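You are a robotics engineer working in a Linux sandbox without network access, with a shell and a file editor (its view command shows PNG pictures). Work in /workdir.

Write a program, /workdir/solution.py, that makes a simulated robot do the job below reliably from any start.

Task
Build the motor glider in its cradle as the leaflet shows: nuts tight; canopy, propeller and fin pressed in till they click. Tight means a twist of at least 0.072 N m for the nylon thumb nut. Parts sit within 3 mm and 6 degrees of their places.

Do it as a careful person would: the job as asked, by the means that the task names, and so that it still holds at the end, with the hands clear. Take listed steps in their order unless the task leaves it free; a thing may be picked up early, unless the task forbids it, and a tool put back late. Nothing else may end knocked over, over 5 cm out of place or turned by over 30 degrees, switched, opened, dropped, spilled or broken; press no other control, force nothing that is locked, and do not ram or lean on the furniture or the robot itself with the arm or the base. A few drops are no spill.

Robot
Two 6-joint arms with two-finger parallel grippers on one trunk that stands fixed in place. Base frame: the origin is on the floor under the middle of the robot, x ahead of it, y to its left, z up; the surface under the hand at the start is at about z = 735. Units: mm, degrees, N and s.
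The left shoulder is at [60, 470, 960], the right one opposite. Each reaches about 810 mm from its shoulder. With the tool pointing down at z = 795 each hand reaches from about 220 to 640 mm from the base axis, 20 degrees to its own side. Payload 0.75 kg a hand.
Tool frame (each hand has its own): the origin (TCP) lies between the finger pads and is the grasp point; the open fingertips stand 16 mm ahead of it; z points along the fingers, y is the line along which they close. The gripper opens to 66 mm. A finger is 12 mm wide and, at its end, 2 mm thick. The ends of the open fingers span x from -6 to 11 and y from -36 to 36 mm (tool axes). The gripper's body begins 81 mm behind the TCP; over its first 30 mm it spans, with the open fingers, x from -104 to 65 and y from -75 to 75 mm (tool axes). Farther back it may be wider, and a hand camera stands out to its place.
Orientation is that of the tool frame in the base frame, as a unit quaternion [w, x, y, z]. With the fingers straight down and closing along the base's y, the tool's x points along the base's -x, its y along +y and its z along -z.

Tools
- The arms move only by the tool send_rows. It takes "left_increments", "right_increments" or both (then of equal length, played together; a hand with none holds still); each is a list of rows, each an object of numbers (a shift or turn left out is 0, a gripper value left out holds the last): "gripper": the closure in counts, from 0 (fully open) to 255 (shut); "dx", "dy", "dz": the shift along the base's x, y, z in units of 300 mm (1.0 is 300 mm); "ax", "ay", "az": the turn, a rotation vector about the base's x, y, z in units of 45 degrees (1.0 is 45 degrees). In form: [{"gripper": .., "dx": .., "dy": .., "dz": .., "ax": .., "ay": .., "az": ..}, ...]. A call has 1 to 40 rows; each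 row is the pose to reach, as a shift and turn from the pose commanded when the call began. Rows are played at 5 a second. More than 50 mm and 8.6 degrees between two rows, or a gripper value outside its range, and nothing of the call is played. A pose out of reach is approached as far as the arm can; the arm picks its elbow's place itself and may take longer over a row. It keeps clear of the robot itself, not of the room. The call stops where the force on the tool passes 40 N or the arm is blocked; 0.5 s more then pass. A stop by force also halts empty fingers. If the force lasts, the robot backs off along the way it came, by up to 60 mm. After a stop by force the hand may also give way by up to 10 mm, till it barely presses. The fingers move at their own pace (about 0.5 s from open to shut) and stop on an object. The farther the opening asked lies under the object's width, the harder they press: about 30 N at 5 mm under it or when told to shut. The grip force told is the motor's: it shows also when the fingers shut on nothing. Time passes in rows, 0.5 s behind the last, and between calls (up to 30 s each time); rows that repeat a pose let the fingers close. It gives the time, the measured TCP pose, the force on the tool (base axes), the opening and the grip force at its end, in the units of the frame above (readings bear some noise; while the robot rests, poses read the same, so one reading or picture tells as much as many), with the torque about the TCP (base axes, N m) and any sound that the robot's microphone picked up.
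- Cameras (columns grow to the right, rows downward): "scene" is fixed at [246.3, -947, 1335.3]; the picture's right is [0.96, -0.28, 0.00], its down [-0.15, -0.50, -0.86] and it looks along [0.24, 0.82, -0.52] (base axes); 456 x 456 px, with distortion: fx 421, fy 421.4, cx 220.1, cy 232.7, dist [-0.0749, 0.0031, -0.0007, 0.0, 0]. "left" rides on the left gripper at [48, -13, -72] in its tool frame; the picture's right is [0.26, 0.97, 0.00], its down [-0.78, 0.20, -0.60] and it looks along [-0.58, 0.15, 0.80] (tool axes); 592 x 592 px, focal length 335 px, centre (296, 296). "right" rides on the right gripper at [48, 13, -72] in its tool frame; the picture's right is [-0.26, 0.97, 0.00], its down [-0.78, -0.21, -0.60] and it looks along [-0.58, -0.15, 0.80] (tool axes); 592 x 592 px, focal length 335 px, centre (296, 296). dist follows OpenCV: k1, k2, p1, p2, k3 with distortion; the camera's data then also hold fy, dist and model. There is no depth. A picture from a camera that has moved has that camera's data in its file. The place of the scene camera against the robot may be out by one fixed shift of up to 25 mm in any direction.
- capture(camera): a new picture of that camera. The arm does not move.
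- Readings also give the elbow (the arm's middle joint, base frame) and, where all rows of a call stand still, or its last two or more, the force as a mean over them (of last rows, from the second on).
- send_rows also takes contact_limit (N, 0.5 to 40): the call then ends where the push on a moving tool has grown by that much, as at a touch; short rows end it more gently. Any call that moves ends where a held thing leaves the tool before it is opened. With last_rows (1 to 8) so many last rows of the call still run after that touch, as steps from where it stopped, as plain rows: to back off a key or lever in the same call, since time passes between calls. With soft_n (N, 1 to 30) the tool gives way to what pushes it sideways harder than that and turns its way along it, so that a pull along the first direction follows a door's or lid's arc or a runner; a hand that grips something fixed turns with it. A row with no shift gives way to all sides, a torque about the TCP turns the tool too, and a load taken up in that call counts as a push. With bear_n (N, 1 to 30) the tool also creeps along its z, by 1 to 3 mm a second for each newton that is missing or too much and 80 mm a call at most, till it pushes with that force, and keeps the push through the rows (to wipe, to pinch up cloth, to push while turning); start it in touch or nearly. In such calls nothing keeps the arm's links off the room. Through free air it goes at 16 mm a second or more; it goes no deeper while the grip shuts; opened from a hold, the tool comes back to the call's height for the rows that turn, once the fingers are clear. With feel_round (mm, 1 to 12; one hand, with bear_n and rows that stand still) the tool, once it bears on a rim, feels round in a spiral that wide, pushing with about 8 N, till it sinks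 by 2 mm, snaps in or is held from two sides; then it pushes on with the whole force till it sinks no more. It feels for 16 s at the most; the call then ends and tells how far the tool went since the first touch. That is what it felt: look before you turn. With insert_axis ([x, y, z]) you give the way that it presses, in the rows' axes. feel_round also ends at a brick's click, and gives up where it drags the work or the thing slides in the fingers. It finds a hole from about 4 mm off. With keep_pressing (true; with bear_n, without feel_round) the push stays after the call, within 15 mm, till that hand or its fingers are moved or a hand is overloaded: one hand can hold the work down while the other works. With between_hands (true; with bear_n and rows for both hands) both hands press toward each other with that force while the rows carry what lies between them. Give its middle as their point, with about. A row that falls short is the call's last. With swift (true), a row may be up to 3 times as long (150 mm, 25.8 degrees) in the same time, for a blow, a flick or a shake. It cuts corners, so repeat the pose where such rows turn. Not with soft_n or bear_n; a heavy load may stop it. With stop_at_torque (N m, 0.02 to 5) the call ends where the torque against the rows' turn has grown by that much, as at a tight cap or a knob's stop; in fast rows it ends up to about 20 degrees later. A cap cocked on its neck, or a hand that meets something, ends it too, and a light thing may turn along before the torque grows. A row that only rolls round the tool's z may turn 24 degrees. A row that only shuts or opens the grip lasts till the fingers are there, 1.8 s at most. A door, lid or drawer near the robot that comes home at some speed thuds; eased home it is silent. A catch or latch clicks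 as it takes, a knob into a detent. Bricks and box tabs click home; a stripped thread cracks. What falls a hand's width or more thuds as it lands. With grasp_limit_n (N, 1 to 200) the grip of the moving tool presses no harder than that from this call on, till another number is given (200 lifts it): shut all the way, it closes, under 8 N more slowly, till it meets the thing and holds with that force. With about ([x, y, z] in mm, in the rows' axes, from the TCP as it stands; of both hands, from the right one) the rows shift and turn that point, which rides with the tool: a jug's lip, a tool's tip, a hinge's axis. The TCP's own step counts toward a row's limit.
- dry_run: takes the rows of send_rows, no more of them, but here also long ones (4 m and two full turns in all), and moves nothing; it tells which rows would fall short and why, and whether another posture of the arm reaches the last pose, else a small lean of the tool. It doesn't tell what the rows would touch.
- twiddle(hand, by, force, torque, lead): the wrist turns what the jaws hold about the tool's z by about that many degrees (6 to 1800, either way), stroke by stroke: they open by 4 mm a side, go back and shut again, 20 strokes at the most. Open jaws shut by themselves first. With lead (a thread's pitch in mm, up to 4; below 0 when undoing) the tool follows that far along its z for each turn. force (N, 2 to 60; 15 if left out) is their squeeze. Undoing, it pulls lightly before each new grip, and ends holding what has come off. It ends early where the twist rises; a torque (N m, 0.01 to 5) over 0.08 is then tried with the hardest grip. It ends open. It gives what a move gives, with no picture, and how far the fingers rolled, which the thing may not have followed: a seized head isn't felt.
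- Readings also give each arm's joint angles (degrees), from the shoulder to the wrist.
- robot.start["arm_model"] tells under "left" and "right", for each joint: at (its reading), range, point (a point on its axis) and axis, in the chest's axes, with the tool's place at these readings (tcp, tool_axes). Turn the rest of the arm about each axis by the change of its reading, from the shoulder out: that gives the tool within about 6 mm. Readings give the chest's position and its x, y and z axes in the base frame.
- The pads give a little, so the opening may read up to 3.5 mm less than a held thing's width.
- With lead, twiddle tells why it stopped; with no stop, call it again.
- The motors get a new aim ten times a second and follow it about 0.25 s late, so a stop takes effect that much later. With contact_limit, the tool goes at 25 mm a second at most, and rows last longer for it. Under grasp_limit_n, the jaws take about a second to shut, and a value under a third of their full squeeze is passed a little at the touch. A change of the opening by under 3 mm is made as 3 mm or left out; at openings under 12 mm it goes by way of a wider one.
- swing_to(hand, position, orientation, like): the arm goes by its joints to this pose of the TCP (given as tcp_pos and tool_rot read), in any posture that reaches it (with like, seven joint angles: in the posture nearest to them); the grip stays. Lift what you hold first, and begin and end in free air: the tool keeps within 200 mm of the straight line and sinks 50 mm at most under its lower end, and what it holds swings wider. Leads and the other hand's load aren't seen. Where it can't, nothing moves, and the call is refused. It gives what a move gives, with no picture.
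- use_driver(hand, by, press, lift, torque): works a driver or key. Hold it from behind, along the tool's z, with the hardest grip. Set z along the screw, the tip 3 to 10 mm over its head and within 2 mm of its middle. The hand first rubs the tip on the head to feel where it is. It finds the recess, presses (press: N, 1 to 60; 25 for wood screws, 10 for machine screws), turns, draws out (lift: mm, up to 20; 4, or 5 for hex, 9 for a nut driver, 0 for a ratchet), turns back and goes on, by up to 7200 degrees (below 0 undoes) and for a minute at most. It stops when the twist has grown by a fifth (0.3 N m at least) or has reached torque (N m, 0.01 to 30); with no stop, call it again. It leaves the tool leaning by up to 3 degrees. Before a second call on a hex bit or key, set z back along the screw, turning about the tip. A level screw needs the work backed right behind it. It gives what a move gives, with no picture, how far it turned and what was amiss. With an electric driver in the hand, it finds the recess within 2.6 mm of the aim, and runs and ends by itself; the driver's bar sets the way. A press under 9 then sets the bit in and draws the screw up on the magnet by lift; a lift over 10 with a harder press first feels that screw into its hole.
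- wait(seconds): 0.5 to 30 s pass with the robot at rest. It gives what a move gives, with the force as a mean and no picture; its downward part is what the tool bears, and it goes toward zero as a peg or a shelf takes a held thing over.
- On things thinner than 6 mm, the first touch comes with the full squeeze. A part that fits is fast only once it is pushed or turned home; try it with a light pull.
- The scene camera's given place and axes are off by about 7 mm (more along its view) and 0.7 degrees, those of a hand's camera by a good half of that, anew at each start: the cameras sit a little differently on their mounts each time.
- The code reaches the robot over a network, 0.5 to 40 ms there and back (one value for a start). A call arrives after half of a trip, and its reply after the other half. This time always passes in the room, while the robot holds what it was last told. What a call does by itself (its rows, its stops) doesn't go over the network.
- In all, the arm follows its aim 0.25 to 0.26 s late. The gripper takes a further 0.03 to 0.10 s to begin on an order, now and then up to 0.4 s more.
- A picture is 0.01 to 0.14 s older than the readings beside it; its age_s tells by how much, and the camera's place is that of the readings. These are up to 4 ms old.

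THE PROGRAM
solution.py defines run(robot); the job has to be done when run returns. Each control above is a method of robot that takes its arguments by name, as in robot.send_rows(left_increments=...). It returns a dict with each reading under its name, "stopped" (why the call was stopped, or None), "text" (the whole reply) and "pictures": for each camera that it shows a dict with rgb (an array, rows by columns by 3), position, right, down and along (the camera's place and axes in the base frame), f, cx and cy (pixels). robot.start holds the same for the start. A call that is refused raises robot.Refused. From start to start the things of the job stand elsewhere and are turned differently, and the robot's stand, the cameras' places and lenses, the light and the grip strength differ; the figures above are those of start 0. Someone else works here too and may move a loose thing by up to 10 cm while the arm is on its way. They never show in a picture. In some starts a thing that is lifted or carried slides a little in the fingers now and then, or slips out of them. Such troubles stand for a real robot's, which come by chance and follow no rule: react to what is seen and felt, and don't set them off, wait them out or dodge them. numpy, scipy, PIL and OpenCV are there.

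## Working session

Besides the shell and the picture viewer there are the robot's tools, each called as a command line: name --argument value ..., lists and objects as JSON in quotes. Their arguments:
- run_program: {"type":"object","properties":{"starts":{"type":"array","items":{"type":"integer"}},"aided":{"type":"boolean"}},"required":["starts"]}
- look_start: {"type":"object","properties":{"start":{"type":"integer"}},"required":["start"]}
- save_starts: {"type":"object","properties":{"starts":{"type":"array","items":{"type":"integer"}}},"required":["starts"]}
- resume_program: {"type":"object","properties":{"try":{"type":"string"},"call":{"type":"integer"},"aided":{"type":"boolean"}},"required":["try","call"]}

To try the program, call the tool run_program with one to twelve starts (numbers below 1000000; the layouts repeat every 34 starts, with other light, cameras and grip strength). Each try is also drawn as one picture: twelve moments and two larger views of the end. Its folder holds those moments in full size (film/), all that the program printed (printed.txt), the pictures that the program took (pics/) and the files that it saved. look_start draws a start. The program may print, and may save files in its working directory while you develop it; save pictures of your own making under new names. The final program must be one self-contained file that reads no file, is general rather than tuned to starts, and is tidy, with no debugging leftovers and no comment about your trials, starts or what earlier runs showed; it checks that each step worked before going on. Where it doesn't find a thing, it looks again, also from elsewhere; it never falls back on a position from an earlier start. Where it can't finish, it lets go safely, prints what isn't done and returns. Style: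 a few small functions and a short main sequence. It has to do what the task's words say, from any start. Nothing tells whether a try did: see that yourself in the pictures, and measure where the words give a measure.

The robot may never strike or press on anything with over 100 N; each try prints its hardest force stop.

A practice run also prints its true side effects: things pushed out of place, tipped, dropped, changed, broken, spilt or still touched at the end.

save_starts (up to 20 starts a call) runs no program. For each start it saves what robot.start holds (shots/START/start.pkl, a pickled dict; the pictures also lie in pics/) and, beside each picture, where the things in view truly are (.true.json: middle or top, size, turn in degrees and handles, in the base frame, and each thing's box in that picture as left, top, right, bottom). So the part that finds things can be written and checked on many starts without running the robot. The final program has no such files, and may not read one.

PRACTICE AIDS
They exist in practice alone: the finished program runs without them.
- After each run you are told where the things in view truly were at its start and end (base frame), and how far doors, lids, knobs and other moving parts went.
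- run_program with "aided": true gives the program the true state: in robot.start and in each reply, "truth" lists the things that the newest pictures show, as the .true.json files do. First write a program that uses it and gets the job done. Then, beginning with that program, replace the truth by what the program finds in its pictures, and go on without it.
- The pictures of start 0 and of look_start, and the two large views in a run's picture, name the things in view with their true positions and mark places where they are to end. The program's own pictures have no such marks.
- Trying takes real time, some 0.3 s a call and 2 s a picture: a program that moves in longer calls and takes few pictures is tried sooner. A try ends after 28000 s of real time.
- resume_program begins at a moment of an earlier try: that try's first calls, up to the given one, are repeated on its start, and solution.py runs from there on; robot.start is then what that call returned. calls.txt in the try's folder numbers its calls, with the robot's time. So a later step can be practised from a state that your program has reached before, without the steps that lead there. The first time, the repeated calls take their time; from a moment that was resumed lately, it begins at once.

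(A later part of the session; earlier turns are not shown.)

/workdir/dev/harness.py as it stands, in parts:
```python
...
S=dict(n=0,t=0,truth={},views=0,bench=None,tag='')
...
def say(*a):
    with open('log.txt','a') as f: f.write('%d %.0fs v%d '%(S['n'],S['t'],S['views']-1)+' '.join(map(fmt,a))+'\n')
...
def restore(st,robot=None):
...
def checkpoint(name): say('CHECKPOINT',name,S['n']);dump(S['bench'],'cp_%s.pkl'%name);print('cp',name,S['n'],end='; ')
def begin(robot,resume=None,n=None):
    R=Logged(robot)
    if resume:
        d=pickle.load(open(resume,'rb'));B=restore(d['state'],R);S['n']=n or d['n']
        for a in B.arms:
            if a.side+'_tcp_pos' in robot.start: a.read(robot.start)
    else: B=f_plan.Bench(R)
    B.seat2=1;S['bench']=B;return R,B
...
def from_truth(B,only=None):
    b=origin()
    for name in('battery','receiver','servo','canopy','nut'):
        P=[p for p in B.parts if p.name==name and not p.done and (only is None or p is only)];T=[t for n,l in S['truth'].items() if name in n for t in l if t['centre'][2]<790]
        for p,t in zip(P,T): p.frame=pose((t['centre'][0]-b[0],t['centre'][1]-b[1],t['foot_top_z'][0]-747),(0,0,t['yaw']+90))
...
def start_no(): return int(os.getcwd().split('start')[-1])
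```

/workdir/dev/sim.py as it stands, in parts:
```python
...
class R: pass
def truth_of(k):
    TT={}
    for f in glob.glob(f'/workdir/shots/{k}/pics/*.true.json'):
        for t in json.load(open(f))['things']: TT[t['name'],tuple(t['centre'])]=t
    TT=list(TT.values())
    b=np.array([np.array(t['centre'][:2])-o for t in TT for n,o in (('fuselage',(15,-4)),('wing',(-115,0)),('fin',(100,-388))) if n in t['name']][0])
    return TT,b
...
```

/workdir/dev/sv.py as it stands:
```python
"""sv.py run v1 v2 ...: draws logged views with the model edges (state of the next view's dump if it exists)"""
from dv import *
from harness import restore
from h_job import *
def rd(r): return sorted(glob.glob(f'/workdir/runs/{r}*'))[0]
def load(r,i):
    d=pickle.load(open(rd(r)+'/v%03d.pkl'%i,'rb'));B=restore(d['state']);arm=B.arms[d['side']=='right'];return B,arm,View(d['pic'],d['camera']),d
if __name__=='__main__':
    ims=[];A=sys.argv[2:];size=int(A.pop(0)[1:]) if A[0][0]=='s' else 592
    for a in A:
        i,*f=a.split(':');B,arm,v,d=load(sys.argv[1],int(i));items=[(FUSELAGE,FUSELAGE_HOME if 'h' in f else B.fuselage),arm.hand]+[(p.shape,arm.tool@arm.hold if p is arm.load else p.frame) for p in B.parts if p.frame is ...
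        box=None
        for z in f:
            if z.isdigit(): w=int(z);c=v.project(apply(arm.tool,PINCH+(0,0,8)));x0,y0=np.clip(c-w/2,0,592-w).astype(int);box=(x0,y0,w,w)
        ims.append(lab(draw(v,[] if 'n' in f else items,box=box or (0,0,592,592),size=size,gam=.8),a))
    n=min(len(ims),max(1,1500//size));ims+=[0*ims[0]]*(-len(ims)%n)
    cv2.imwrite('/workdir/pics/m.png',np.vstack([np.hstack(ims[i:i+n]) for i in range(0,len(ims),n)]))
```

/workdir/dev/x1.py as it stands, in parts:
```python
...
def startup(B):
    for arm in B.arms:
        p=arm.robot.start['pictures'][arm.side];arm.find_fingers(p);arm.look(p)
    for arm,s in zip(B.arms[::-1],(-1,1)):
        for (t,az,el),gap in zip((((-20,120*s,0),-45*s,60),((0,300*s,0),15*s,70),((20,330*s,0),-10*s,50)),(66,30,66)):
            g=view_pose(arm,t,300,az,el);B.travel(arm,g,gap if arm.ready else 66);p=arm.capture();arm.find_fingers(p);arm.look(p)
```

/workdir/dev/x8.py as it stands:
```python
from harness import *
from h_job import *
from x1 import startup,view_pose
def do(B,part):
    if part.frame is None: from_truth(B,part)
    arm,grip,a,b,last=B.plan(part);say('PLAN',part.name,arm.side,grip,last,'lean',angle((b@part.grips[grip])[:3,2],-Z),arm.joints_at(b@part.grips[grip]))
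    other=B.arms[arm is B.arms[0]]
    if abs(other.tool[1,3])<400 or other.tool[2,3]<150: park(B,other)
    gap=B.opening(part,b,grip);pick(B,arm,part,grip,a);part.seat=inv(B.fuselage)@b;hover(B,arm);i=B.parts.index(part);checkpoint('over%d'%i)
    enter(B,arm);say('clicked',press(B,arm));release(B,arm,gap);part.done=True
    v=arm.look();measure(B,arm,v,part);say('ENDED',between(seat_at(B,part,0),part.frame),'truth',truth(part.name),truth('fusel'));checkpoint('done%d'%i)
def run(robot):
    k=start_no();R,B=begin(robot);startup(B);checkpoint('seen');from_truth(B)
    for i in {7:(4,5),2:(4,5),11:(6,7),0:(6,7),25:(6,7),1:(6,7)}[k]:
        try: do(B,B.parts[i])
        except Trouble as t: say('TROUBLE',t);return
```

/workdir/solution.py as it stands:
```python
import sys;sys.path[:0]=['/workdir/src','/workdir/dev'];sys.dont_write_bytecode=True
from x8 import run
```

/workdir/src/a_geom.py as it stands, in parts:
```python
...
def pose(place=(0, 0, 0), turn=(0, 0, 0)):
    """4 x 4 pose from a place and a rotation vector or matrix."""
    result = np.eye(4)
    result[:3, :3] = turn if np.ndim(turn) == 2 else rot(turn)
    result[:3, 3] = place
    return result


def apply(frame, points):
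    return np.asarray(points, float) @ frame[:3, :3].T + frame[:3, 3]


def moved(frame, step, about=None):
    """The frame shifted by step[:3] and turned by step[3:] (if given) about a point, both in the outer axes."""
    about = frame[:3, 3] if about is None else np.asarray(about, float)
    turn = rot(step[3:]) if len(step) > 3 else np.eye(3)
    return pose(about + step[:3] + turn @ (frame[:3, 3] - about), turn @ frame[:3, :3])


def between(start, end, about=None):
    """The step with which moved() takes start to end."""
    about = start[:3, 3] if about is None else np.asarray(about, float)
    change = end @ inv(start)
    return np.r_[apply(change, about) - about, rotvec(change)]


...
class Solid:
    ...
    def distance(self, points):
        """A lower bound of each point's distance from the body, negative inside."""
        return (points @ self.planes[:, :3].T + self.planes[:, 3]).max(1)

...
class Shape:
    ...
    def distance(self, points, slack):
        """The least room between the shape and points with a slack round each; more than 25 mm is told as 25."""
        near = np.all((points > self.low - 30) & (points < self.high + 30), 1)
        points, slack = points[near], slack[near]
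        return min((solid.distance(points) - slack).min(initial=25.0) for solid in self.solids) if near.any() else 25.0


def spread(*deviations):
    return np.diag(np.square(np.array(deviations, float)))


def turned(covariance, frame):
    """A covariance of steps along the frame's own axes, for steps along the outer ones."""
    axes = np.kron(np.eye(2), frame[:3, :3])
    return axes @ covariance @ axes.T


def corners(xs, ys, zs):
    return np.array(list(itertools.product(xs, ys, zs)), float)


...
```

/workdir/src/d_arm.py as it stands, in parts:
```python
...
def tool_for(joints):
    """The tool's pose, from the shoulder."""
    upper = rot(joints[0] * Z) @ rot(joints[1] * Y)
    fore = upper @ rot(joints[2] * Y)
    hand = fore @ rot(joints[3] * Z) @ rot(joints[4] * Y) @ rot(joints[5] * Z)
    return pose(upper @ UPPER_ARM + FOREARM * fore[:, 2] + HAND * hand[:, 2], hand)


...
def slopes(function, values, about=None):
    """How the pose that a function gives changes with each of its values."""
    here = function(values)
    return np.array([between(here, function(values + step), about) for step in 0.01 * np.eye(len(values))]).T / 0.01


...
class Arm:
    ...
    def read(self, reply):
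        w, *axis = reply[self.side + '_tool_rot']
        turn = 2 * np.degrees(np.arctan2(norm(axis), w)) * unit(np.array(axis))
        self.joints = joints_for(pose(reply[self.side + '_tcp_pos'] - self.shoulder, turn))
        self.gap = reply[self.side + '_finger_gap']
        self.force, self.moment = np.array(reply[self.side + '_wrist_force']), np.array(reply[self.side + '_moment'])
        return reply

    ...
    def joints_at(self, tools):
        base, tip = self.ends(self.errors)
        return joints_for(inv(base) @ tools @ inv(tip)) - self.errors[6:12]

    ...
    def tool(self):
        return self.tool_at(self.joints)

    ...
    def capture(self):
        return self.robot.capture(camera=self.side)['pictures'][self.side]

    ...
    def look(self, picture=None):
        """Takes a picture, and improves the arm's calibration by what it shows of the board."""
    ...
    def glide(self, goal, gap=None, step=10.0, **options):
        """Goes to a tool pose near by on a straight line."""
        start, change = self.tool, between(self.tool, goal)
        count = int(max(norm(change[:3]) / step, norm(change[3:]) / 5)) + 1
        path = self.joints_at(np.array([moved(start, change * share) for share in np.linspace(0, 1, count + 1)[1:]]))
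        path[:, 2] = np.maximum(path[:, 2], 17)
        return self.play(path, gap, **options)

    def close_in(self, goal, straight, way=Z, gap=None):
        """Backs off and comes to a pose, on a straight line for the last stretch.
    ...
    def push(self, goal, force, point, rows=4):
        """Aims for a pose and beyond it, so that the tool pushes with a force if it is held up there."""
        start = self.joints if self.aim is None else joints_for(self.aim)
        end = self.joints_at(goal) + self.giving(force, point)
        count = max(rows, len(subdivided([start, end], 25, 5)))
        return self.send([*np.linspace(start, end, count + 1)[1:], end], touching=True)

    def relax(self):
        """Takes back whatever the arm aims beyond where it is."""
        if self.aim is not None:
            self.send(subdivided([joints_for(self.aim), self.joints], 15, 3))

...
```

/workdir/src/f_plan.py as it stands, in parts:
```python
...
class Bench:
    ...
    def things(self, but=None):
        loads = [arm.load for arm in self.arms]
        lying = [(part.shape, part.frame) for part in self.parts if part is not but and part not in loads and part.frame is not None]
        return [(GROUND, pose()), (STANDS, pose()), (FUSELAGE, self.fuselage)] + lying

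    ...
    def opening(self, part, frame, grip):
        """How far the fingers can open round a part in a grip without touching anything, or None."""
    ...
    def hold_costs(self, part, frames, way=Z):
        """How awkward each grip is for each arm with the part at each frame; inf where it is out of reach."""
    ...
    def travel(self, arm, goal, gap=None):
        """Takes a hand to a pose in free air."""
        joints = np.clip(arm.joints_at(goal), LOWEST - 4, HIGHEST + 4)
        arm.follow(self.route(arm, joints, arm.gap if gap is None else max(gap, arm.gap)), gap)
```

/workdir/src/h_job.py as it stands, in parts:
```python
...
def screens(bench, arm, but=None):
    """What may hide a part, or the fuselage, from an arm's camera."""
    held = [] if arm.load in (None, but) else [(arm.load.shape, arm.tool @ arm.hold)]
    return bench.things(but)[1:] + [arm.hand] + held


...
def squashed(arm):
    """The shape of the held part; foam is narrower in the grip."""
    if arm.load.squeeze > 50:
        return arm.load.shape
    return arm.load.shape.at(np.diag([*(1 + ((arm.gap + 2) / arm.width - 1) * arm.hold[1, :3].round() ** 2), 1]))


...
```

```bash
cd /workdir; for s in 7 2 11; do echo == $s; dev/lg 036_start$s | grep -v -E "rehearsed|at grip|measure|CHECKP"; done
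```

```text
== 7
12 v7 PLAN canopy left 105 True lean 5.00 [ -36.18 58.03 39.13 -4.24 83.15 -123.46]
21 v9 gripped 41.70 42.00 [-0.73 -0.91 -0.15 0.03 -0.07 -0.25] [-2.3 0.9 2.2]
22 v10 load canopy [(175, 239), (179, 239)] [ 0.2 -0.35 -0.05 0.58 0.51 0.2 ]
23 v10 sight (-30, 0, 25) [-2, 9, 1, -5]
25 v11 load canopy [(182, 244), (161, 257)] [-0.06 0.38 0.48 -0.12 -1.15 -0.1 ]
25 v11 fuselage 60 62 [-0.08 0.11 -0.07 -0. 0.02 -0.02]
28 v12 load canopy [(185, 244), (198, 244)] [-0.02 -0.14 -0.35 -0.08 0.41 -0.02]
28 v12 fuselage 9 9 [ 0.08 -0. -0. -0. -0.02 -0.01]
28 v12 offset 22.53 [-0.08 0.3 0. ] [-0.51 0.29 0.34]
29 v12 peck 1.49 [ 0.21 -0.32 0. ] [-0.1 -0.3 0.6]
30 v13 load canopy [(186, 242), (189, 243)] [ 0.14 0.18 0.83 0.31 0.98 -0.21]
30 v13 fuselage 28 30 [ 0.31 -0.32 0.31 -0.01 -0.09 -0.03]
30 v13 offset 9.26 [-0.47 -0.15 0. ] [-1.12 -0.13 0.17]
31 v13 push 3.00 0.71 [-0.91 1.06 0. ] [-2.8 2.6 6.7]
32 v13 push 4.50 0.54 [-0.62 0.95 0. ] [-2.1 1.9 8.1]
33 v13 !!  {'heard': 'snap'}
33 v13 push 6.00 -0.59 [-0.42 1.5 0. ] [-1.5 2. 10.3]
35 v14 load canopy [(181, 238), (171, 242)] [ 0.59 0.02 -0.25 -0.01 0.75 -0.24]
35 v14 fuselage 50 61 [-0.22 0.27 0.74 0.02 0.04 -0.02]
35 v14 offset -0.63 [-0.14 0.18 0. ] [-0.76 0.08 0.11]
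35 v14 clicked True
38 v15 ENDED [-0.71 0.02 -0.72 -0.91 0.05 0.17] truth [(([ 14., 124., 76.]), 0.0, 0, ([64., 89.]))] [(([14., -2., 68.]), 0.0, 0, ([ 36., 100.]))]
38 v15 PLAN propeller left 23 True lean 0.05 [ -30. 47.71 61.79 0.21 73.88 -117.9 ]
48 v17 gripped 24.30 26.00 [-0.94 -0.06 -1.39 0.07 0.34 0.22] [-2.1 0.2 1.9]
49 v18 load propeller [(188, 255), (188, 256)] [ 0.47 0.71 0.03 -0.38 0.63 0.12]
50 v18 sight (0, 0, 25) [10, 9, 9, 8, -4, -5]
52 v19 load propeller [(192, 261), (189, 261)] [-0.07 0.01 0.05 -0.03 -0.19 -0.03]
52 v19 fuselage 75 89 [-0.52 1.37 0.06 0. -0.04 0.01]
55 v19 look l no grid
55 v20 load propeller [(199, 262), (197, 262)] [ 0. 0.01 -0.01 -0.08 0.01 -0.05]
55 v20 fuselage 85 96 [-0.57 1.53 0.08 0.01 -0.05 0.13]
55 v20 offset 18.75 [-0.86 0. -0.11] [-0.06 0.07 -0.42]
56 v20 peck -0.34 [0.7 0. 0.13] [-3.3 2.6 1. ]
57 v20 look l no grid
57 v21 load propeller [(181, 241), (181, 240)] [ 0.05 -0.02 -0.04 -0.01 0.29 -0.01]
57 v21 fuselage 99 124 [ 0.13 0.6 0.88 0.18 -0.07 0. ]
57 v21 offset 5.54 [ 0.04 0. -0.51] [-0.51 0.06 0.29]
58 v21 push 3.00 0.29 [ 0.12 0. -0.64] [-4.7 7.5 1.9]
59 v21 push 4.50 0.25 [ 0.47 0. -0.73] [-5.1 10.3 2.9]
60 v21 push 6.00 0.27 [ 0.55 0. -0.78] [-3.2 13.7 3. ]
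61 v21 push 7.50 0.29 [ 0.62 0. -0.84] [-3.6 15.8 3.3]
62 v21 push 9.00 -1.67 [ 0.75 0. -1.04] [-3. 16.2 3.5]
63 v21 push 10.50 -24.86 [-8.76 0. -0.56] [-0.7 10.2 0.1]
64 v21 push 12.00 -25.26 [-8.1 0. -0.61] [ 1.9 12.8 0.1]
65 v21 push 13.50 -30.69 [-9.86 0. -0.27] [ 1.5 14.1 0.4]
66 v21 !!  {'heard': 'snap'}
66 v21 push 15.00 -37.89 [-12.34 0. 0.03] [ 2.3 12.3 1.6]
68 v22 load propeller [(69, 100), (56, 71)] [-4.56 -0.07 6.13 0.18 -9.64 -0.62]
68 v22 fuselage 0 50 [0. 0.78 0. 0. 0. 0. ]
68 v22 offset -45.19 [-0.3 0. -8.78] [ 8.16 -3.22 -3.36]
68 v22 clicked True
71 v23 ENDED [ 0.55 -47.09 -8.78 8.22 -3.06 -1.06] truth [(([ 14., 212., 56.]), -90.0, 90, ([42., 70.]))] [(([14., -2., 68.]), 0.0, 0, ([ 36., 100.]))
== 2
12 v7 PLAN tailplane right 8 True lean 15.00 [33.62 56.3 44.76 -7.76 67.28 38.7 ]
23 v9 gripped 42.60 58.00 [ 1.43 -0.91 -0.66 -0.08 -0.08 -0.09] [-0.7 -0.7 0.4]
24 v10 load tailplane [(243, 309), (225, 309)] [-2.91 -1.21 2.37 -1.12 -1.55 -0.19]
25 v10 sight (-30, 0, 25) [-1, 0, -3]
== 11
12 v7 PLAN tailplane right 9 True lean 10.00 [28.62 53.93 48.7 -4.87 70.15 33.22]
21 v9 gripped 41.70 58.00 [ 0.43 -0.54 -0.83 -0.12 0.01 0.03] [-3. -0.8 1.3]
22 v10 load tailplane [(264, 311)] [-1.01 -1.09 2.93 -0.72 -0.97 -0.56]
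23 v10 sight (-30, 0, 25) [-1, 0, -3]
25 v11 load tailplane [(195, 309), (193, 309)] [-0.28 0.15 -0.27 -0.03 -0.75 -0.06]
25 v11 fuselage 56 63 [-0.46 -0.06 -0.11 0.01 0.16 -0.15]
28 v12 load tailplane [(218, 312), (211, 311)] [ 0.34 -0.13 0.19 0.02 -0.04 -0.01]
28 v12 fuselage 34 53 [-0.29 0.43 -0.03 -0. 0.03 0.02]
28 v12 offset 12.00 [-0.43 0.09 0. ] [ 0.05 0.12 -0.32]
29 v12 peck 0.07 [-1.07 -1.08 0. ] [0.6 1.6 0.4]
30 v13 load tailplane [(252, 305)] [-0.11 -0.05 0.03 0.04 0.04 0.03]
30 v13 fuselage 25 53 [-0.44 1.14 -2.08 -0.04 0.04 0.01]
30 v13 offset -1.76 [-0.93 -1.17 0. ] [0.32 0.03 0.12]
31 v13 push 2 -3.28 [-0.93 -1.42 0. ] [-2.3 0. 2. ]
33 v14 load tailplane [(247, 301)] [0.01 0. 0.09 0.02 0.26 0.04]
33 v14 fuselage 25 52 [-0.58 1.37 -2.79 -0.05 0.05 0.01]
33 v14 offset -3.66 [-1.13 -1.4 0. ] [-0.04 0.68 0.01]
33 v14 clicked False
36 v15 ENDED [-0.26 -1.41 -3.16 -0.3 -0.97 -1.07] truth [(([ 13., -175., 66.]), -1.0, 0, ([64., 69.]))] [(([14., -3., 68.]), 0.0, 0, ([ 36., 100.]))]
36 v15 TROUBLE the fin cannot be reached
```

```bash
cd /workdir; sed -i 's/| tail -1); grep/| head -1); grep/' dev/lg; for s in 2 0 1; do echo == $s; dev/lg 036_start$s | grep -v -E "rehearsed|at grip|measure|CHECKP| load |fuselage|sight" | cut -c1-130; done; dev/lg 036_start25 | tail -8
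```

```text
== 2
0 v0 look r no grid
2 v1 look r no grid
12 v7 PLAN canopy left 125 False lean 5.00 [-31.18 23.77 119.57 5.36 34.32 -67.39]
23 v9 gripped 41.80 42.00 [-0.41 0.94 -1.11 0.23 0.01 -0.08] [ 0.2 -0.3 2.8]
30 v12 offset 23.09 [-1.97 1.2 0. ] [ 0.07 0.16 -0.06]
31 v12 peck -0.91 [-1.3 0.07 0. ] [-1.6 0.9 1.3]
32 v13 offset 7.90 [-1.4 0.12 0. ] [-0.04 -0.24 0.11]
33 v13 push 3.00 0.41 [-0.44 -0.3 0. ] [-3.6 1.7 9.6]
34 v13 push 4.50 0.40 [-0.04 -0.6 0. ] [-3.5 2.2 10.9]
35 v13 push 6.00 0.20 [ 0.16 -0.8 0. ] [-2.2 1.9 11. ]
36 v13 push 7.50 0.20 [ 0.36 -0.9 0. ] [-3.4 1.1 10.5]
37 v13 push 9.00 0.20 [ 0.36 -0.9 0. ] [-2.6 2. 12. ]
38 v13 push 10.50 0.10 [ 0.46 -1. 0. ] [-3.1 2.7 14.3]
39 v13 push 12.00 0.20 [ 0.56 -1. 0. ] [-2.2 1.6 12.7]
40 v13 push 13.50 0.10 [ 0.66 -1.1 0. ] [-1.6 0.3 15.5]
41 v13 push 15.00 0.10 [ 0.66 -1.2 0. ] [-2.1 1.7 16.4]
42 v13 push 16.50 0.30 [ 0.96 -1.49 0. ] [-1.9 1.9 17.6]
43 v13 push 18.00 0.20 [ 1.06 -1.59 0. ] [-2.3 2.7 19.4]
44 v13 push 19.50 0.20 [ 1.06 -1.59 0. ] [-2.3 1.2 19.2]
45 v13 push 21.00 0.10 [ 1.16 -1.7 0. ] [-0.7 2.4 21. ]
46 v13 push 22.50 0.10 [ 1.26 -1.7 0. ] [-2. 2.7 24.4]
47 v13 push 24.00 0.10 [ 1.26 -1.7 0. ] [-1.9 1.7 22.8]
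48 v13 push 25.50 -0.00 [ 1.26 -1.8 0. ] [-1.9 2.3 26.7]
49 v13 push 27.00 -0.00 [ 1.26 -1.7 0. ] [-0.3 0.7 25.7]
50 v13 push 28.50 -0.00 [ 1.26 -1.8 0. ] [ 0.7 0.6 26.8]
51 v13 push 30.00 -0.00 [ 1.36 -1.8 0. ] [-0.2 0.7 30.6]
52 v13 push 31.50 -0.00 [ 1.26 -1.8 0. ] [-0.6 0.4 28.6]
54 v14 offset 0.17 [ 2.09 -1.89 0. ] [-1.11 1.36 0.27]
54 v14 clicked False
57 v15 ENDED [ 1.77 -2.37 0.28 -1.11 1.3 0.08] truth [(([-129., 357., 12.]), -60.0, 0, ([ 0., 25.]))] [(([15., -4., 68.]), 0.0, 0,
57 v15 PLAN propeller left 23 True lean 0.00 [ -34.2 51.12 54.75 -2.18 73.96 -124.62]
70 v17 gripped 23.80 26.00 [ 0.42 -0.62 1.96 -0.11 0.03 -0.13] [-3.2 0.8 5. ]
77 v20 offset 18.99 [0.07 0. 0.36] [-0.05 0.18 0.08]
78 v20 peck 1.03 [0.28 0. 0.13] [-2.6 2.6 0.3]
79 v21 offset 6.63 [-0.42 0. -0.5 ] [-0.22 -0.14 0.04]
80 v21 push 3.00 1.08 [ 0.16 0. -0.58] [-5. 9.6 1.9]
81 v21 push 4.50 1.02 [ 0.36 0. -0.7 ] [-6.7 11.6 3. ]
82 v21 push 6.00 0.81 [ 0.43 0. -0.68] [-5.6 13.8 3.2]
83 v21 push 7.50 -0.67 [ 0.79 0. -0.62] [-3.7 14.5 7.1]
84 v21 !!  {'heard': 'snap'}
84 v21 push 9.00 -2.66 [ 1.04 0. -0.06] [-3.8 17. 8.8]
86 v22 offset 0.06 [0.07 0. 0.07] [-0.45 -0.47 -0.47]
86 v22 clicked True
89 v23 ENDED [-1.74 0.55 0.15 -0.51 -0.41 -0.87] truth [(([ 16., 208., 57.]), 270.0, 90, ([41., 72.]))] [(([16., -6., 69.]), 0.0, 
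== 0
12 v7 PLAN tailplane right 11 True lean 0.00 [29.04 35.42 83.65 -3.9 59.9 29.35]
22 v9 gripped 46.20 58.00 [ 2.22 -0.74 0.84 -0.05 -0.35 0.15] [-2.5 -0.1 1. ]
29 v12 offset 10.23 [-2.44 -0.11 0. ] [-0.16 0.68 0.02]
30 v12 peck 1.68 [1.27 0.38 0. ] [ 0.9 -0.3 1.5]
31 v13 offset -0.61 [0.52 1.19 0. ] [0.39 1.27 0.73]
32 v13 push 2 -4.16 [1.05 0.13 0. ] [1.7 1.2 3.4]
34 v14 offset -2.89 [0.59 0.91 0. ] [-0.22 2.44 0.78]
34 v14 clicked False
37 v15 ENDED [ 0.59 0.91 -2.89 -0.22 2.44 0.78] truth [(([ 13., -176., 66.]), -1.0, 0, ([64., 69.]))] [(([14., -4., 68.]), 0.0, 0,
37 v15 PLAN fin right 22 True lean 0.07 [ 29.04 27.38 88.96 -3.72 62.54 119.18]
45 v17 gripped 2.00 5.00 [-0.67 -0.45 -1.51 0.05 0.2 -0.61] [0.7 0.8 3.9]
52 v20 offset 23.24 [ 0.67 -0.62 0. ] [-0.86 -1.01 1.58]
53 v20 peck 1.91 [0.89 0.58 0. ] [0.4 0.2 0.7]
54 v20 peck 6.27 [-0.49 -0.17 0. ] [-3. -2. 7.5]
55 v20 peck 5.51 [-3.25 -0.72 0. ] [-4.9 -1.7 8.7]
56 v21 offset 14.28 [-4.4 -0.48 0. ] [0.57 1.65 0.7 ]
57 v21 peck 4.71 [-1.69 -0.07 0. ] [-5.4 -1.5 9.7]
58 v21 peck 6.00 [ 0.11 -0.53 0. ] [-5. -0.8 9.4]
59 v21 peck 5.62 [0.01 0.82 0. ] [-5.1 -1.4 9.6]
60 v22 offset 14.84 [-1.28 0.76 0. ] [ 0.17 1.13 -0.22]
61 v22 peck 5.09 [0.09 0.42 0. ] [-6.4 -0.8 9.7]
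62 v22 peck 5.64 [-0.3 0.21 0. ] [-3.3 -2. 9.1]
63 v22 peck 5.89 [0.37 0.8 0. ] [-5.3 -1.2 9.5]
64 v23 offset 16.33 [-2.51 -1.72 0. ] [ 0.14 -0.7 0.07]
65 v23 peck 5.83 [ 0.35 -0.57 0. ] [-4.3 -0.9 9.9]
66 v23 peck 6.42 [2.13 0.57 0. ] [-3. -1. 9.3]
67 v23 peck 6.49 [-0.35 -0.59 0. ] [-4.9 -2.1 10.8]
68 v24 offset 14.61 [ 1.5 -0.98 0. ] [-0.34 -0.23 -0.01]
68 v24 TROUBLE the fin does not go in
== 1
12 v7 PLAN tailplane right 11 True lean 0.00 [26.07 43.32 68.65 -2.75 66.42 28.6 ]
21 v9 gripped 42.20 58.00 [-0.38 -0.96 -0.61 -0.1 0.12 0.26] [-1.6 0.2 1.9]
28 v12 offset 10.49 [-0.96 -0.06 0. ] [-0.14 -0.36 0.04]
29 v12 peck 2.78 [ 0.25 -2.12 0. ] [-2.6 -1.2 3.2]
30 v13 offset -0.44 [-0.18 -1.44 0. ] [ 0.32 -0.35 -0.13]
31 v13 push 2 -2.35 [ 0.47 -1.49 0. ] [-3.3 -2.1 3.6]
33 v14 offset -1.61 [ 0.45 -0.47 0. ] [ 0.55 0.3 -0.21]
33 v14 clicked False
36 v15 ENDED [ 0.45 -0.47 -1.61 0.55 0.3 -0.21] truth [(([ 0., -181., 65.]), 0.0, 29, ([ 21., 109.]))] [(([14., -1., 68.]), 0.0, 0
36 v15 PLAN fin right 22 True lean 0.31 [ 26.19 35.27 75.04 -3.03 68.18 118.71]
45 v17 gripped 2.00 5.00 [-0.99 -0.18 -0.58 -0.18 0.09 -0.16] [-1.2 0.7 2.5]
52 v20 offset 26.63 [1.54 0.52 0. ] [-1.76 -0.52 2.3 ]
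53 v20 peck 7.70 [-1.87 0.23 0. ] [-3.7 -1.2 9. ]
54 v20 peck 4.91 [-4.6 -1.75 0. ] [-5.5 -2.1 10.8]
55 v20 peck 5.38 [-0.85 -1.2 0. ] [-6.2 -1.8 10.6]
56 v21 offset 20.58 [-3.08 0.17 0. ] [ 3.6 2.63 -1.37]
57 v21 peck 8.82 [0.19 2.22 0. ] [-6.6 -1.8 13.8]
58 v21 peck 7.48 [-1.59 1.37 0. ] [-8.1 -1.9 13.8]
59 v21 peck 7.19 [-0.84 0.94 0. ] [-7.4 -1.9 12.6]
60 v22 offset 23.70 [-2.78 5.59 0. ] [ 7.78 3.39 -0.69]
61 v22 peck 12.97 [-1.9 4.63 0. ] [-9.5 -2.2 20.1]
62 v22 peck 11.69 [-1.21 2.32 0. ] [-11.2 -3.4 18.7]
63 v22 peck 11.22 [-0.82 1.19 0. ] [-11.9 -2.2 19.6]
64 v23 offset 22.58 [-1.54 5.43 0. ] [-0.26 2. 0.71]
65 v23 peck 13.11 [-0.93 3.51 0. ] [-13.1 -2.2 22. ]
66 v23 peck 12.30 [-0.37 1.72 0. ] [-13.1 -2. 21.4]
67 v23 peck 12.17 [-0.33 0.7 0. ] [-11.8 -0.3 20.5]
68 v24 offset 20.73 [-0.58 1.72 0. ] [-0.07 0.55 -0.19]
68 v24 TROUBLE the fin does not go in
19 v9 at grip [-2.11 -1.24 -3.37 -0.28 0.15 -0.22] [-3.8 -0.9 0.7]
20 v9 at grip [ 1.56 1.02 2.85 -0.01 -0.2 0.15] [-1.4 -0.4 1. ]
21 v9 at grip [ 0.55 -0.34 0.34 0.11 -0.2 0.17] [-1.7 -0.6 0.4]
23 v9 gripped 42.60 58.00 [ 1.43 -0.91 -0.66 -0.08 -0.08 -0.09] [-0.7 -0.7 0.4]
24 v10 load tailplane [(243, 309), (225, 309)] [-2.91 -1.21 2.37 -1.12 -1.55 -0.19]
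25 v10 sight (-30, 0, 25) [-1, 0, -3]
26 v10 !! stopped in row 9 (right hand): the held thing left the tool; the commanded pose is now the measured one {}
26 v10 TROUBLE stopped in row 9 (right hand): the held thing left the tool; the commanded pose is now the measured one
```

```bash
cd /workdir/dev; python sv.py 036_start0 s370 10 12 13 14 15:n 18 20 21; cp ../pics/m.png ../pics/m1.png; python sv.py 036_start1 s370 10 12 13 14 15:n; cp ../pics/m.png ../pics/m2.png; tail -3 ../runs/036_start0/calls.txt
```

```text
66 120.3 s send_rows
67 122.8 s send_rows
68 122.8 s capture
```

View /workdir/pics/m1.png

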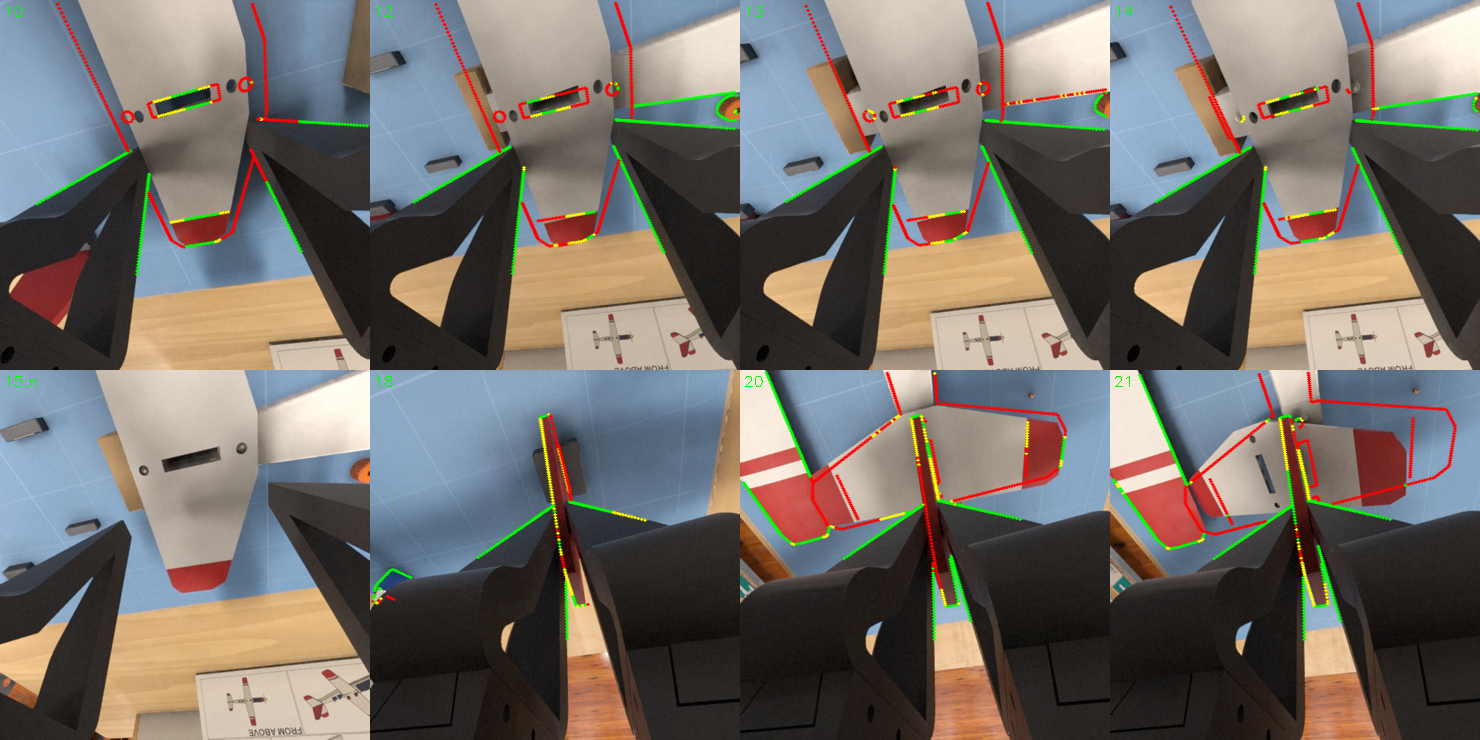

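```bash
cd /workdir/dev; dev=1; cat > t8.py <<'E'
from sv import *
a_=sys.argv
for run,i in (('036_start0',12),('036_start0',10),('036_start1',12),('036_start1',10),('036_start11',12),('036_start25',10),('028_start11',12),('028_start12',12),('036_start0',20),('036_start1',20)):
    B,arm,v,d=load(run,i);p=arm.load;best=[]
    ax=arm.hold[1,:3].round()**2
    for s in np.arange(0.4 if p.name!='tailplane' else .66,1.001,0.02):
        sh=p.shape.at(np.diag([*(1+(s-1)*ax),1]));f,_,a,e=v.fit(sh,arm.tool@arm.hold,turned(spread(2,2,2,2,2,2),arm.tool),screens(B,arm,p),(10,5,3,2),apply(arm.tool,PINCH));best.append((a/max(e,1),a,e,s,between(arm.hold,inv(arm.tool)@f,PINCH)))
    best.sort(key=lambda b:-b[0]);print(run,i,p.name,arm.gap,arm.width,[(b[1],round(b[3],2)) for b in best[:3]],best[0][2],best[0][4].round(1),'centre y',(moved(arm.hold,best[0][4],PINCH))[1,3].round(1))
E
python t8.py; grep -E "load|fuselage" ../runs/036_start1/log.txt | head -12 | cut -c1-140
```

```text
036_start0 12 tailplane 41.9 58.0 [(251, np.float64(0.72)), (251, np.float64(0.7)), (230, np.float64(0.68))] 326 [ 2.1  0.6 -4.1  5.3  2.   0.6] centre y 0.9
036_start0 10 tailplane 46.2 58.0 [(282, np.float64(0.78)), (272, np.float64(0.8)), (262, np.float64(0.76))] 336 [ 0.7 -0.7 -1.3  3.2  1.   1.5] centre y 0.7
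036_start1 12 tailplane 41.1 58.0 [(304, np.float64(0.7)), (274, np.float64(0.72)), (260, np.float64(0.68))] 339 [ 1.4  0.4 -2.6  3.9  1.   0.4] centre y -0.1
036_start1 10 tailplane 42.2 58.0 [(339, np.float64(0.72)), (334, np.float64(0.7)), (312, np.float64(0.74))] 339 [-0.3 -1.3  0.  -0.  -0.  -0.1] centre y -0.3
036_start11 12 tailplane 40.9 58.0 [(286, np.float64(0.7)), (263, np.float64(0.72)), (277, np.float64(0.68))] 326 [ 1.5  0.2 -3.1  0.6  1.1  0.3] centre y -0.3
036_start25 10 tailplane 42.6 58.0 [(307, np.float64(0.74)), (320, np.float64(0.72)), (295, np.float64(0.7))] 310 [-2.1 -1.4  0.9  0.6 -0.6 -0.1] centre y -0.5
028_start11 12 tailplane 44.2 51.0 [(257, np.float64(0.88)), (231, np.float64(0.9)), (207, np.float64(0.86))] 322 [ 0.3 -0.1 -0.8  0.2  0.4  0.4] centre y 3.2
028_start12 12 wing 18.9 32.0 [(219, np.float64(0.64)), (220, np.float64(0.62)), (221, np.float64(0.6))] 231 [-0.   0.  -0.   0.1  0.6  0. ] centre y -1.2
036_start0 20 fin 4.0 5.0 [(124, np.float64(0.86)), (121, np.float64(0.82)), (121, np.float64(0.84))] 138 [ 0.5 -0.4 -0.5 -1.9 -0.7 -2.7] centre y 0.3
036_start1 20 fin 3.7 5.0 [(91, np.float64(0.94)), (91, np.float64(1.0)), (90, np.float64(0.92))] 93 [ 0.1 -0.2 -1.  -1.3  0.  -2.4] centre y 0.2
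22 34s v10 load tailplane [(243, 324), (260, 326)] [-1.31 -1.78 3.35 -1.44 -1.05 -0.6 ]
25 39s v11 load tailplane [(185, 323), (206, 322)] [-0.07 0.2 -1.57 -2.85 0.4 0.13]
25 39s v11 fuselage 129 129 [-0.05 -0.02 -0.16 0.01 -0.32 0.02]
28 46s v12 load tailplane [(234, 324), (234, 325)] [ 0.42 -0.1 0.21 -0.02 -0.24 -0.15]
28 46s v12 fuselage 57 60 [-0.23 -0.4 -0.02 0. 0.01 -0.04]
30 50s v13 load tailplane [(255, 324), (252, 325)] [-0.11 -0.01 -0.01 -0.17 0.03 0.01]
30 50s v13 fuselage 51 54 [ 0.41 -1.16 1.34 -0.21 -0.01 0.08]
33 52s v14 load tailplane [(236, 293)] [ 0.05 0.08 -0.19 -0.2 0.08 0.01]
33 52s v14 fuselage 49 53 [ 0.22 -1.74 0.7 -0.31 0.02 0.13]
46 82s v18 load fin [(61, 74)] [-0.15 -0.72 -0. 0.87 0.13 2.49]
49 86s v19 load fin [(74, 94), (74, 93)] [-0.16 -0.06 0.06 0.36 0.31 0.1 ]
49 86s v19 fuselage 26 26 [-1.7 0.81 -0.04 -0. 0.11 0.07]
```

View /workdir/pics/m2.png

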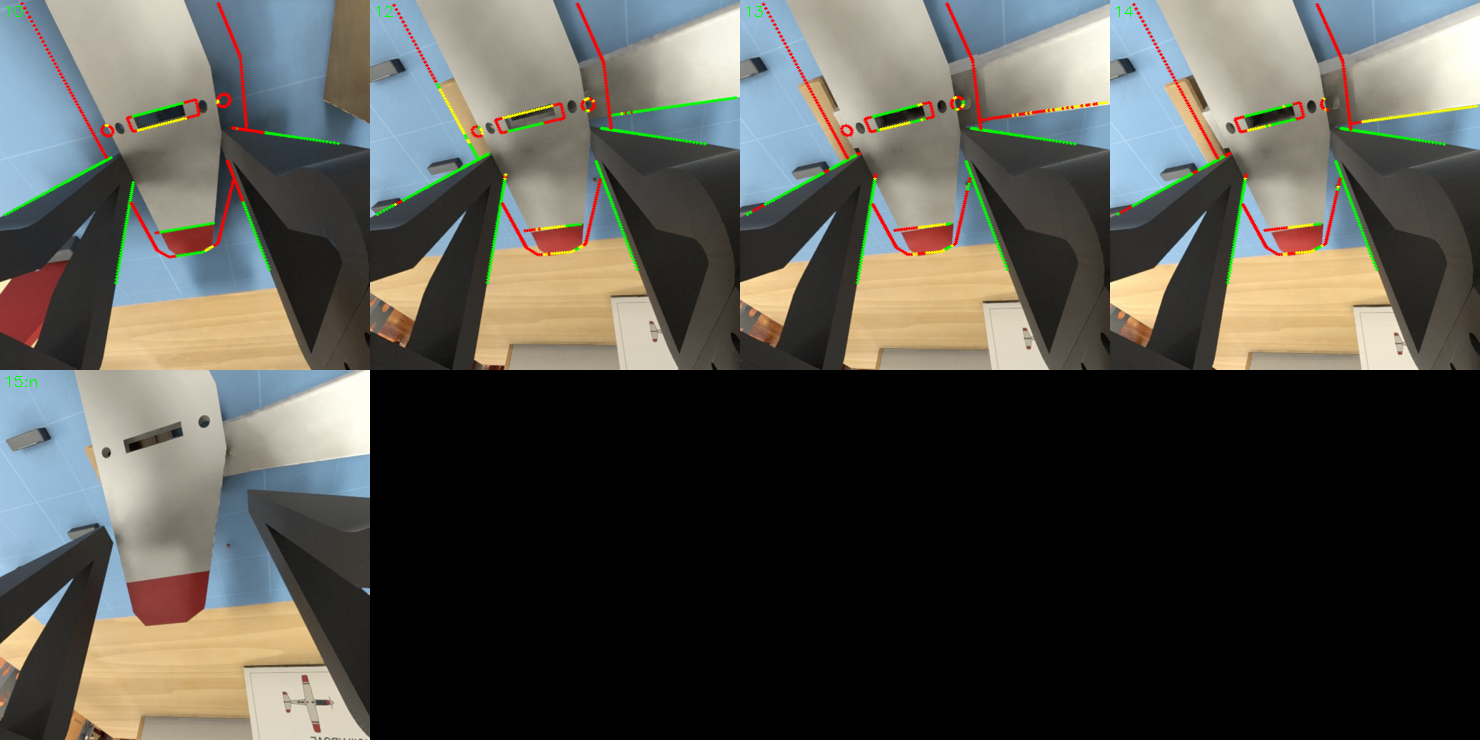

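```bash
cd /workdir
cd dev; cat > t8.py <<'E'
from sv import *
B=restore(pickle.load(open('/workdir/runs/036_start11/cp_done6.pkl','rb'))['state']);p=B.parts[7]
print([(q.name,q.frame[:3,3].round()) for q in B.parts if q.frame is not None])
c0=B.hold_costs(p,[p.frame])[0,1];c1=B.hold_costs(p,[B.fuselage@p.seat])[0,1]
for g in range(len(p.grips)):
    if np.isfinite(c0[g]) or np.isfinite(c1[g]): print(g,(p.grips[g][:3,2]).round(2),B.arms[1].joints_at(p.frame@p.grips[g]).round(),B.arms[1].joints_at(B.fuselage@p.seat@p.grips[g]).round(),B.opening(p,p.frame,g),B.opening(p,B.fuselage@p.seat,g))
E
python t8.py
```

```text
[('battery', array([-89., 368.,   0.])), ('receiver', array([ 88., 256.,   0.])), ('servo', array([ -96., -449.,    0.])), ('servo', array([-117., -315.,    0.])), ('canopy', array([194., 393.,   0.])), ('propeller', array([  2., 370.,  21.])), ('tailplane', array([  14., -177.,   61.])), ('fin', array([ 100., -385.,    0.])), ('wing', array([-114.,    0.,   12.])), ('nut', array([101., 305.,   0.])), ('nut', array([ 170., -410.,    0.]))]
22 [ 0.  0. -1.] [ 5. 71. 18.  0. 93. 98.] [ 27.  55.  39.   0.  88. 120.] 27.0 27.0
23 [ 0.  0. -1.] [  6.  74.  12.   0.  96. -81.] [ 28.  57.  35.   0.  90. -59.] 27.0 27.0
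24 [ 0.    0.09 -1.  ] [ 3. 69. 22.  5. 91. 96.] [ 25.  52.  45.   5.  82. 118.] 27.0 27.0
25 [ 0.    0.09 -1.  ] [  4.  70.  18.   5.  93. -83.] [ 26.  53.  42.   5.  84. -61.] 27.0 27.0
26 [ 0.    0.17 -0.98] [ 2. 68. 24. 10. 89. 94.] [ 24.  49.  50.  10.  78. 115.] 27.0 27.0
27 [ 0.    0.17 -0.98] [  2.  69.  22.  10.  91. -85.] [ 24.  51.  47.   9.  80. -64.] 27.0 27.0
28 [ 0.    0.26 -0.97] [-0. 68. 25. 15. 89. 92.] [ 22.  48.  54.  15.  74. 111.] 27.0 27.0
29 [ 0.    0.26 -0.97] [  1.  68.  23.  15.  90. -87.] [ 23.  48.  52.  15.  76. -67.] 27.0 27.0
30 [ 0.    0.34 -0.94] [-2. 68. 25. 20. 89. 90.] [ 20.  46.  58.  20.  71. 107.] 27.0 27.0
31 [ 0.    0.34 -0.94] [ -1.  69.  24.  20.  90. -89.] [ 21.  47.  56.  20.  72. -71.] 27.0 27.0
32 [ 0.    0.42 -0.91] [-4. 69. 25. 25. 89. 88.] [ 19.  45.  61.  26.  69. 103.] 27.0 27.0
33 [ 0.    0.42 -0.91] [ -3.  69.  24.  25.  90. -90.] [ 19.  46.  59.  26.  70. -76.] 27.0 27.0
34 [ 0.    0.5  -0.87] [-5. 71. 23. 30. 90. 87.] [17. 45. 64. 32. 67. 98.] 27.0 27.0
35 [ 0.    0.5  -0.87] [ -4.  71.  23.  30.  91. -92.] [ 18.  45.  62.  31.  68. -80.] 27.0 27.0
36 [ 0.    0.57 -0.82] [-7. 73. 21. 35. 92. 86.] [15. 45. 66. 38. 66. 93.] 27.0 27.0
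37 [ 0.    0.57 -0.82] [ -6.  73.  20.  35.  92. -93.] [ 16.  45.  65.  38.  66. -85.] 27.0 27.0
38 [ 0.    0.64 -0.77] [-8. 77. 14. 40. 95. 86.] [14. 45. 68. 44. 65. 88.] 27.0 27.0
39 [ 0.    0.64 -0.77] [ -7.  76.  15.  40.  95. -93.] [ 14.  45.  67.  44.  66. -91.] 27.0 27.0
40 [ 0.    0.71 -0.71] [-9. 80. 12. 45. 97. 86.] [12. 45. 70. 51. 65. 83.] 27.0 27.0
41 [ 0.    0.71 -0.71] [ -9.  79.  12.  45.  97. -93.] [ 13.  45.  69.  50.  66. -96.] 27.0 27.0
43 [ 0.    0.77 -0.64] [-10.  81.  12.  50.  97. -95.] [  12.   46.   70.   56.   66. -101.] 27.0 27.0
45 [ 0.    0.82 -0.57] [-11.  82.  12.  54.  98. -96.] [  10.   47.   72.   62.   68. -106.] 27.0 27.0
```

```bash
cd /workdir
python - <<'E'
s=open('src/h_job.py').read()
s=s.replace("((arm.gap + 2) / arm.width - 1)","(min((arm.gap + 1) / arm.width, 1) - 1)")
open('src/h_job.py','w').write(s)
E
cat > dev/x7.py <<'E'
from x8 import *
def rows(arm,aims,start):
    st=np.array([between(start,tool_for(a)) for a in aims])/(300,300,300,45,45,45)
    return [dict(zip(('dx','dy','dz','ax','ay','az'),s)) for s in st.tolist()]
def run(robot):
    k=start_no();R,B=begin(robot);startup(B);checkpoint('seen');from_truth(B);F={12:12,11:20,3:28}[k]
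    goals=[]
    for arm,s in zip(B.arms,(1,-1)):
        c=corners(np.arange(-100,1,10),s*np.arange(330,431,10),[0]);free=[min(sh.distance(apply(inv(f),[q+8*Z]),np.zeros(1)) for sh,f in B.things()[1:])+.02*abs(q[1])+.02*q[0] for q in c]
        q=c[np.argmax(free)];T=pose(q,np.diag([-1.,1,-1]))@pose(-PINCH);goals.append(T);say('spot',q,max(free))
        B.travel(arm,pose(40*Z)@T,0);arm.look();arm.close_in(T,15);arm.push(T,-F*Z,q);say('pressed',apply(arm.tool,PINCH),arm.force)
    checkpoint('pressed')
    for dx0,dx1 in ((0,-20),(-20,-50),(-50,-100)):
        inc={}
        for arm,T in zip(B.arms,goals):
            aims=[]
            for dx in list(np.linspace(dx0,dx1,int(abs(dx1-dx0)/5)+1)[1:])+[dx1]:
                G=pose(dx*X)@T;q=arm.joints_at(G);aims.append(q+np.degrees(slopes(arm.tool_at,q,apply(G,PINCH))[:3].T@(-F*Z))/STIFFNESS)
            inc[arm.side+'_increments']=rows(arm,aims,arm.aim);arm.aim=tool_for(aims[-1])
        r=R.send_rows(**inc)
        for arm,T in zip(B.arms,goals): arm.read(r);say('drag',dx1,apply(arm.tool,PINCH)-apply(T,PINCH),arm.force)
        R.capture(camera='scene');say([t['centre'] for t in S['truth']['blue project board']],S['truth']['blue project board'][0]['yaw'])
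    for arm in B.arms: arm.relax();arm.glide(pose(60*Z)@arm.tool)
    checkpoint('pulled')
E
sed -i 's/from x[0-9]* import/from x7 import/' solution.py
cd dev; python - <<'E'
from sim import *
for n in ('battery','receiver','servo','canopy'):
    print(n,end=': ')
    for k in range(34):
        TT,b=truth_of(k)
        for t in TT:
            c=np.array(t['centre'][:2])-b
            if n in t['name'] and 'tail servo' in t['name'] or n in t['name'] and n!='servo':
                if abs(c[0])>160 or abs(c[1])>425 or t['tilt']>3: print(k,c.astype(int),t['tilt'],t['foot_top_z'][0]-747,end='; ')
    print()
E
```

```text
battery: 5 [-11 460] 26 -13.0; 9 [ 42 475] 90 -12.0; 10 [ 12 464] 23 -13.0; 16 [-24 482] 90 -12.0; 17 [-60 439] 0 0.0; 25 [-11 472] 90 -12.0; 31 [-191   57] 0 0.0; 
receiver: 1 [209 381] 0 -12.0; 4 [103 448] 0 0.0; 5 [191 378] 0 0.0; 7 [ 59 430] 0 0.0; 10 [186 409] 0 0.0; 12 [ 89 431] 0 0.0; 14 [161 441] 0 0.0; 15 [ 39 475] 90 -12.0; 20 [219 400] 90 -12.0; 21 [110 433] 0 0.0; 22 [222 418] 90 -12.0; 27 [148 444] 0 0.0; 30 [ 81 477] 90 -12.0; 31 [169 383] 0 0.0; 32 [132 438] 0 0.0; 
servo: 0 [ -61 -437] 0 0.0; 1 [-186  -87] 0 0.0; 1 [ -34 -427] 0 0.0; 2 [-187 -230] 0 0.0; 5 [-130 -445] 0 0.0; 11 [ -96 -449] 0 0.0; 13 [ -85 -429] 0 0.0; 17 [-185 -230] 0 0.0; 18 [-131 -485] 81 -16.0; 20 [  -2 -462] 0 -12.0; 21 [-167 -260] 0 0.0; 22 [ -33 -427] 0 0.0; 23 [-193 -157] 0 0.0; 33 [ -81 -448] 0 0.0; 
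canopy: 11 [194 393] 0 0.0; 16 [175 430] 0 0.0; 19 [184 441] 17 -12.0; 24 [159 429] 0 0.0; 25 [166 430] 0 0.0; 29 [ 41 464] 17 -12.0; 
```

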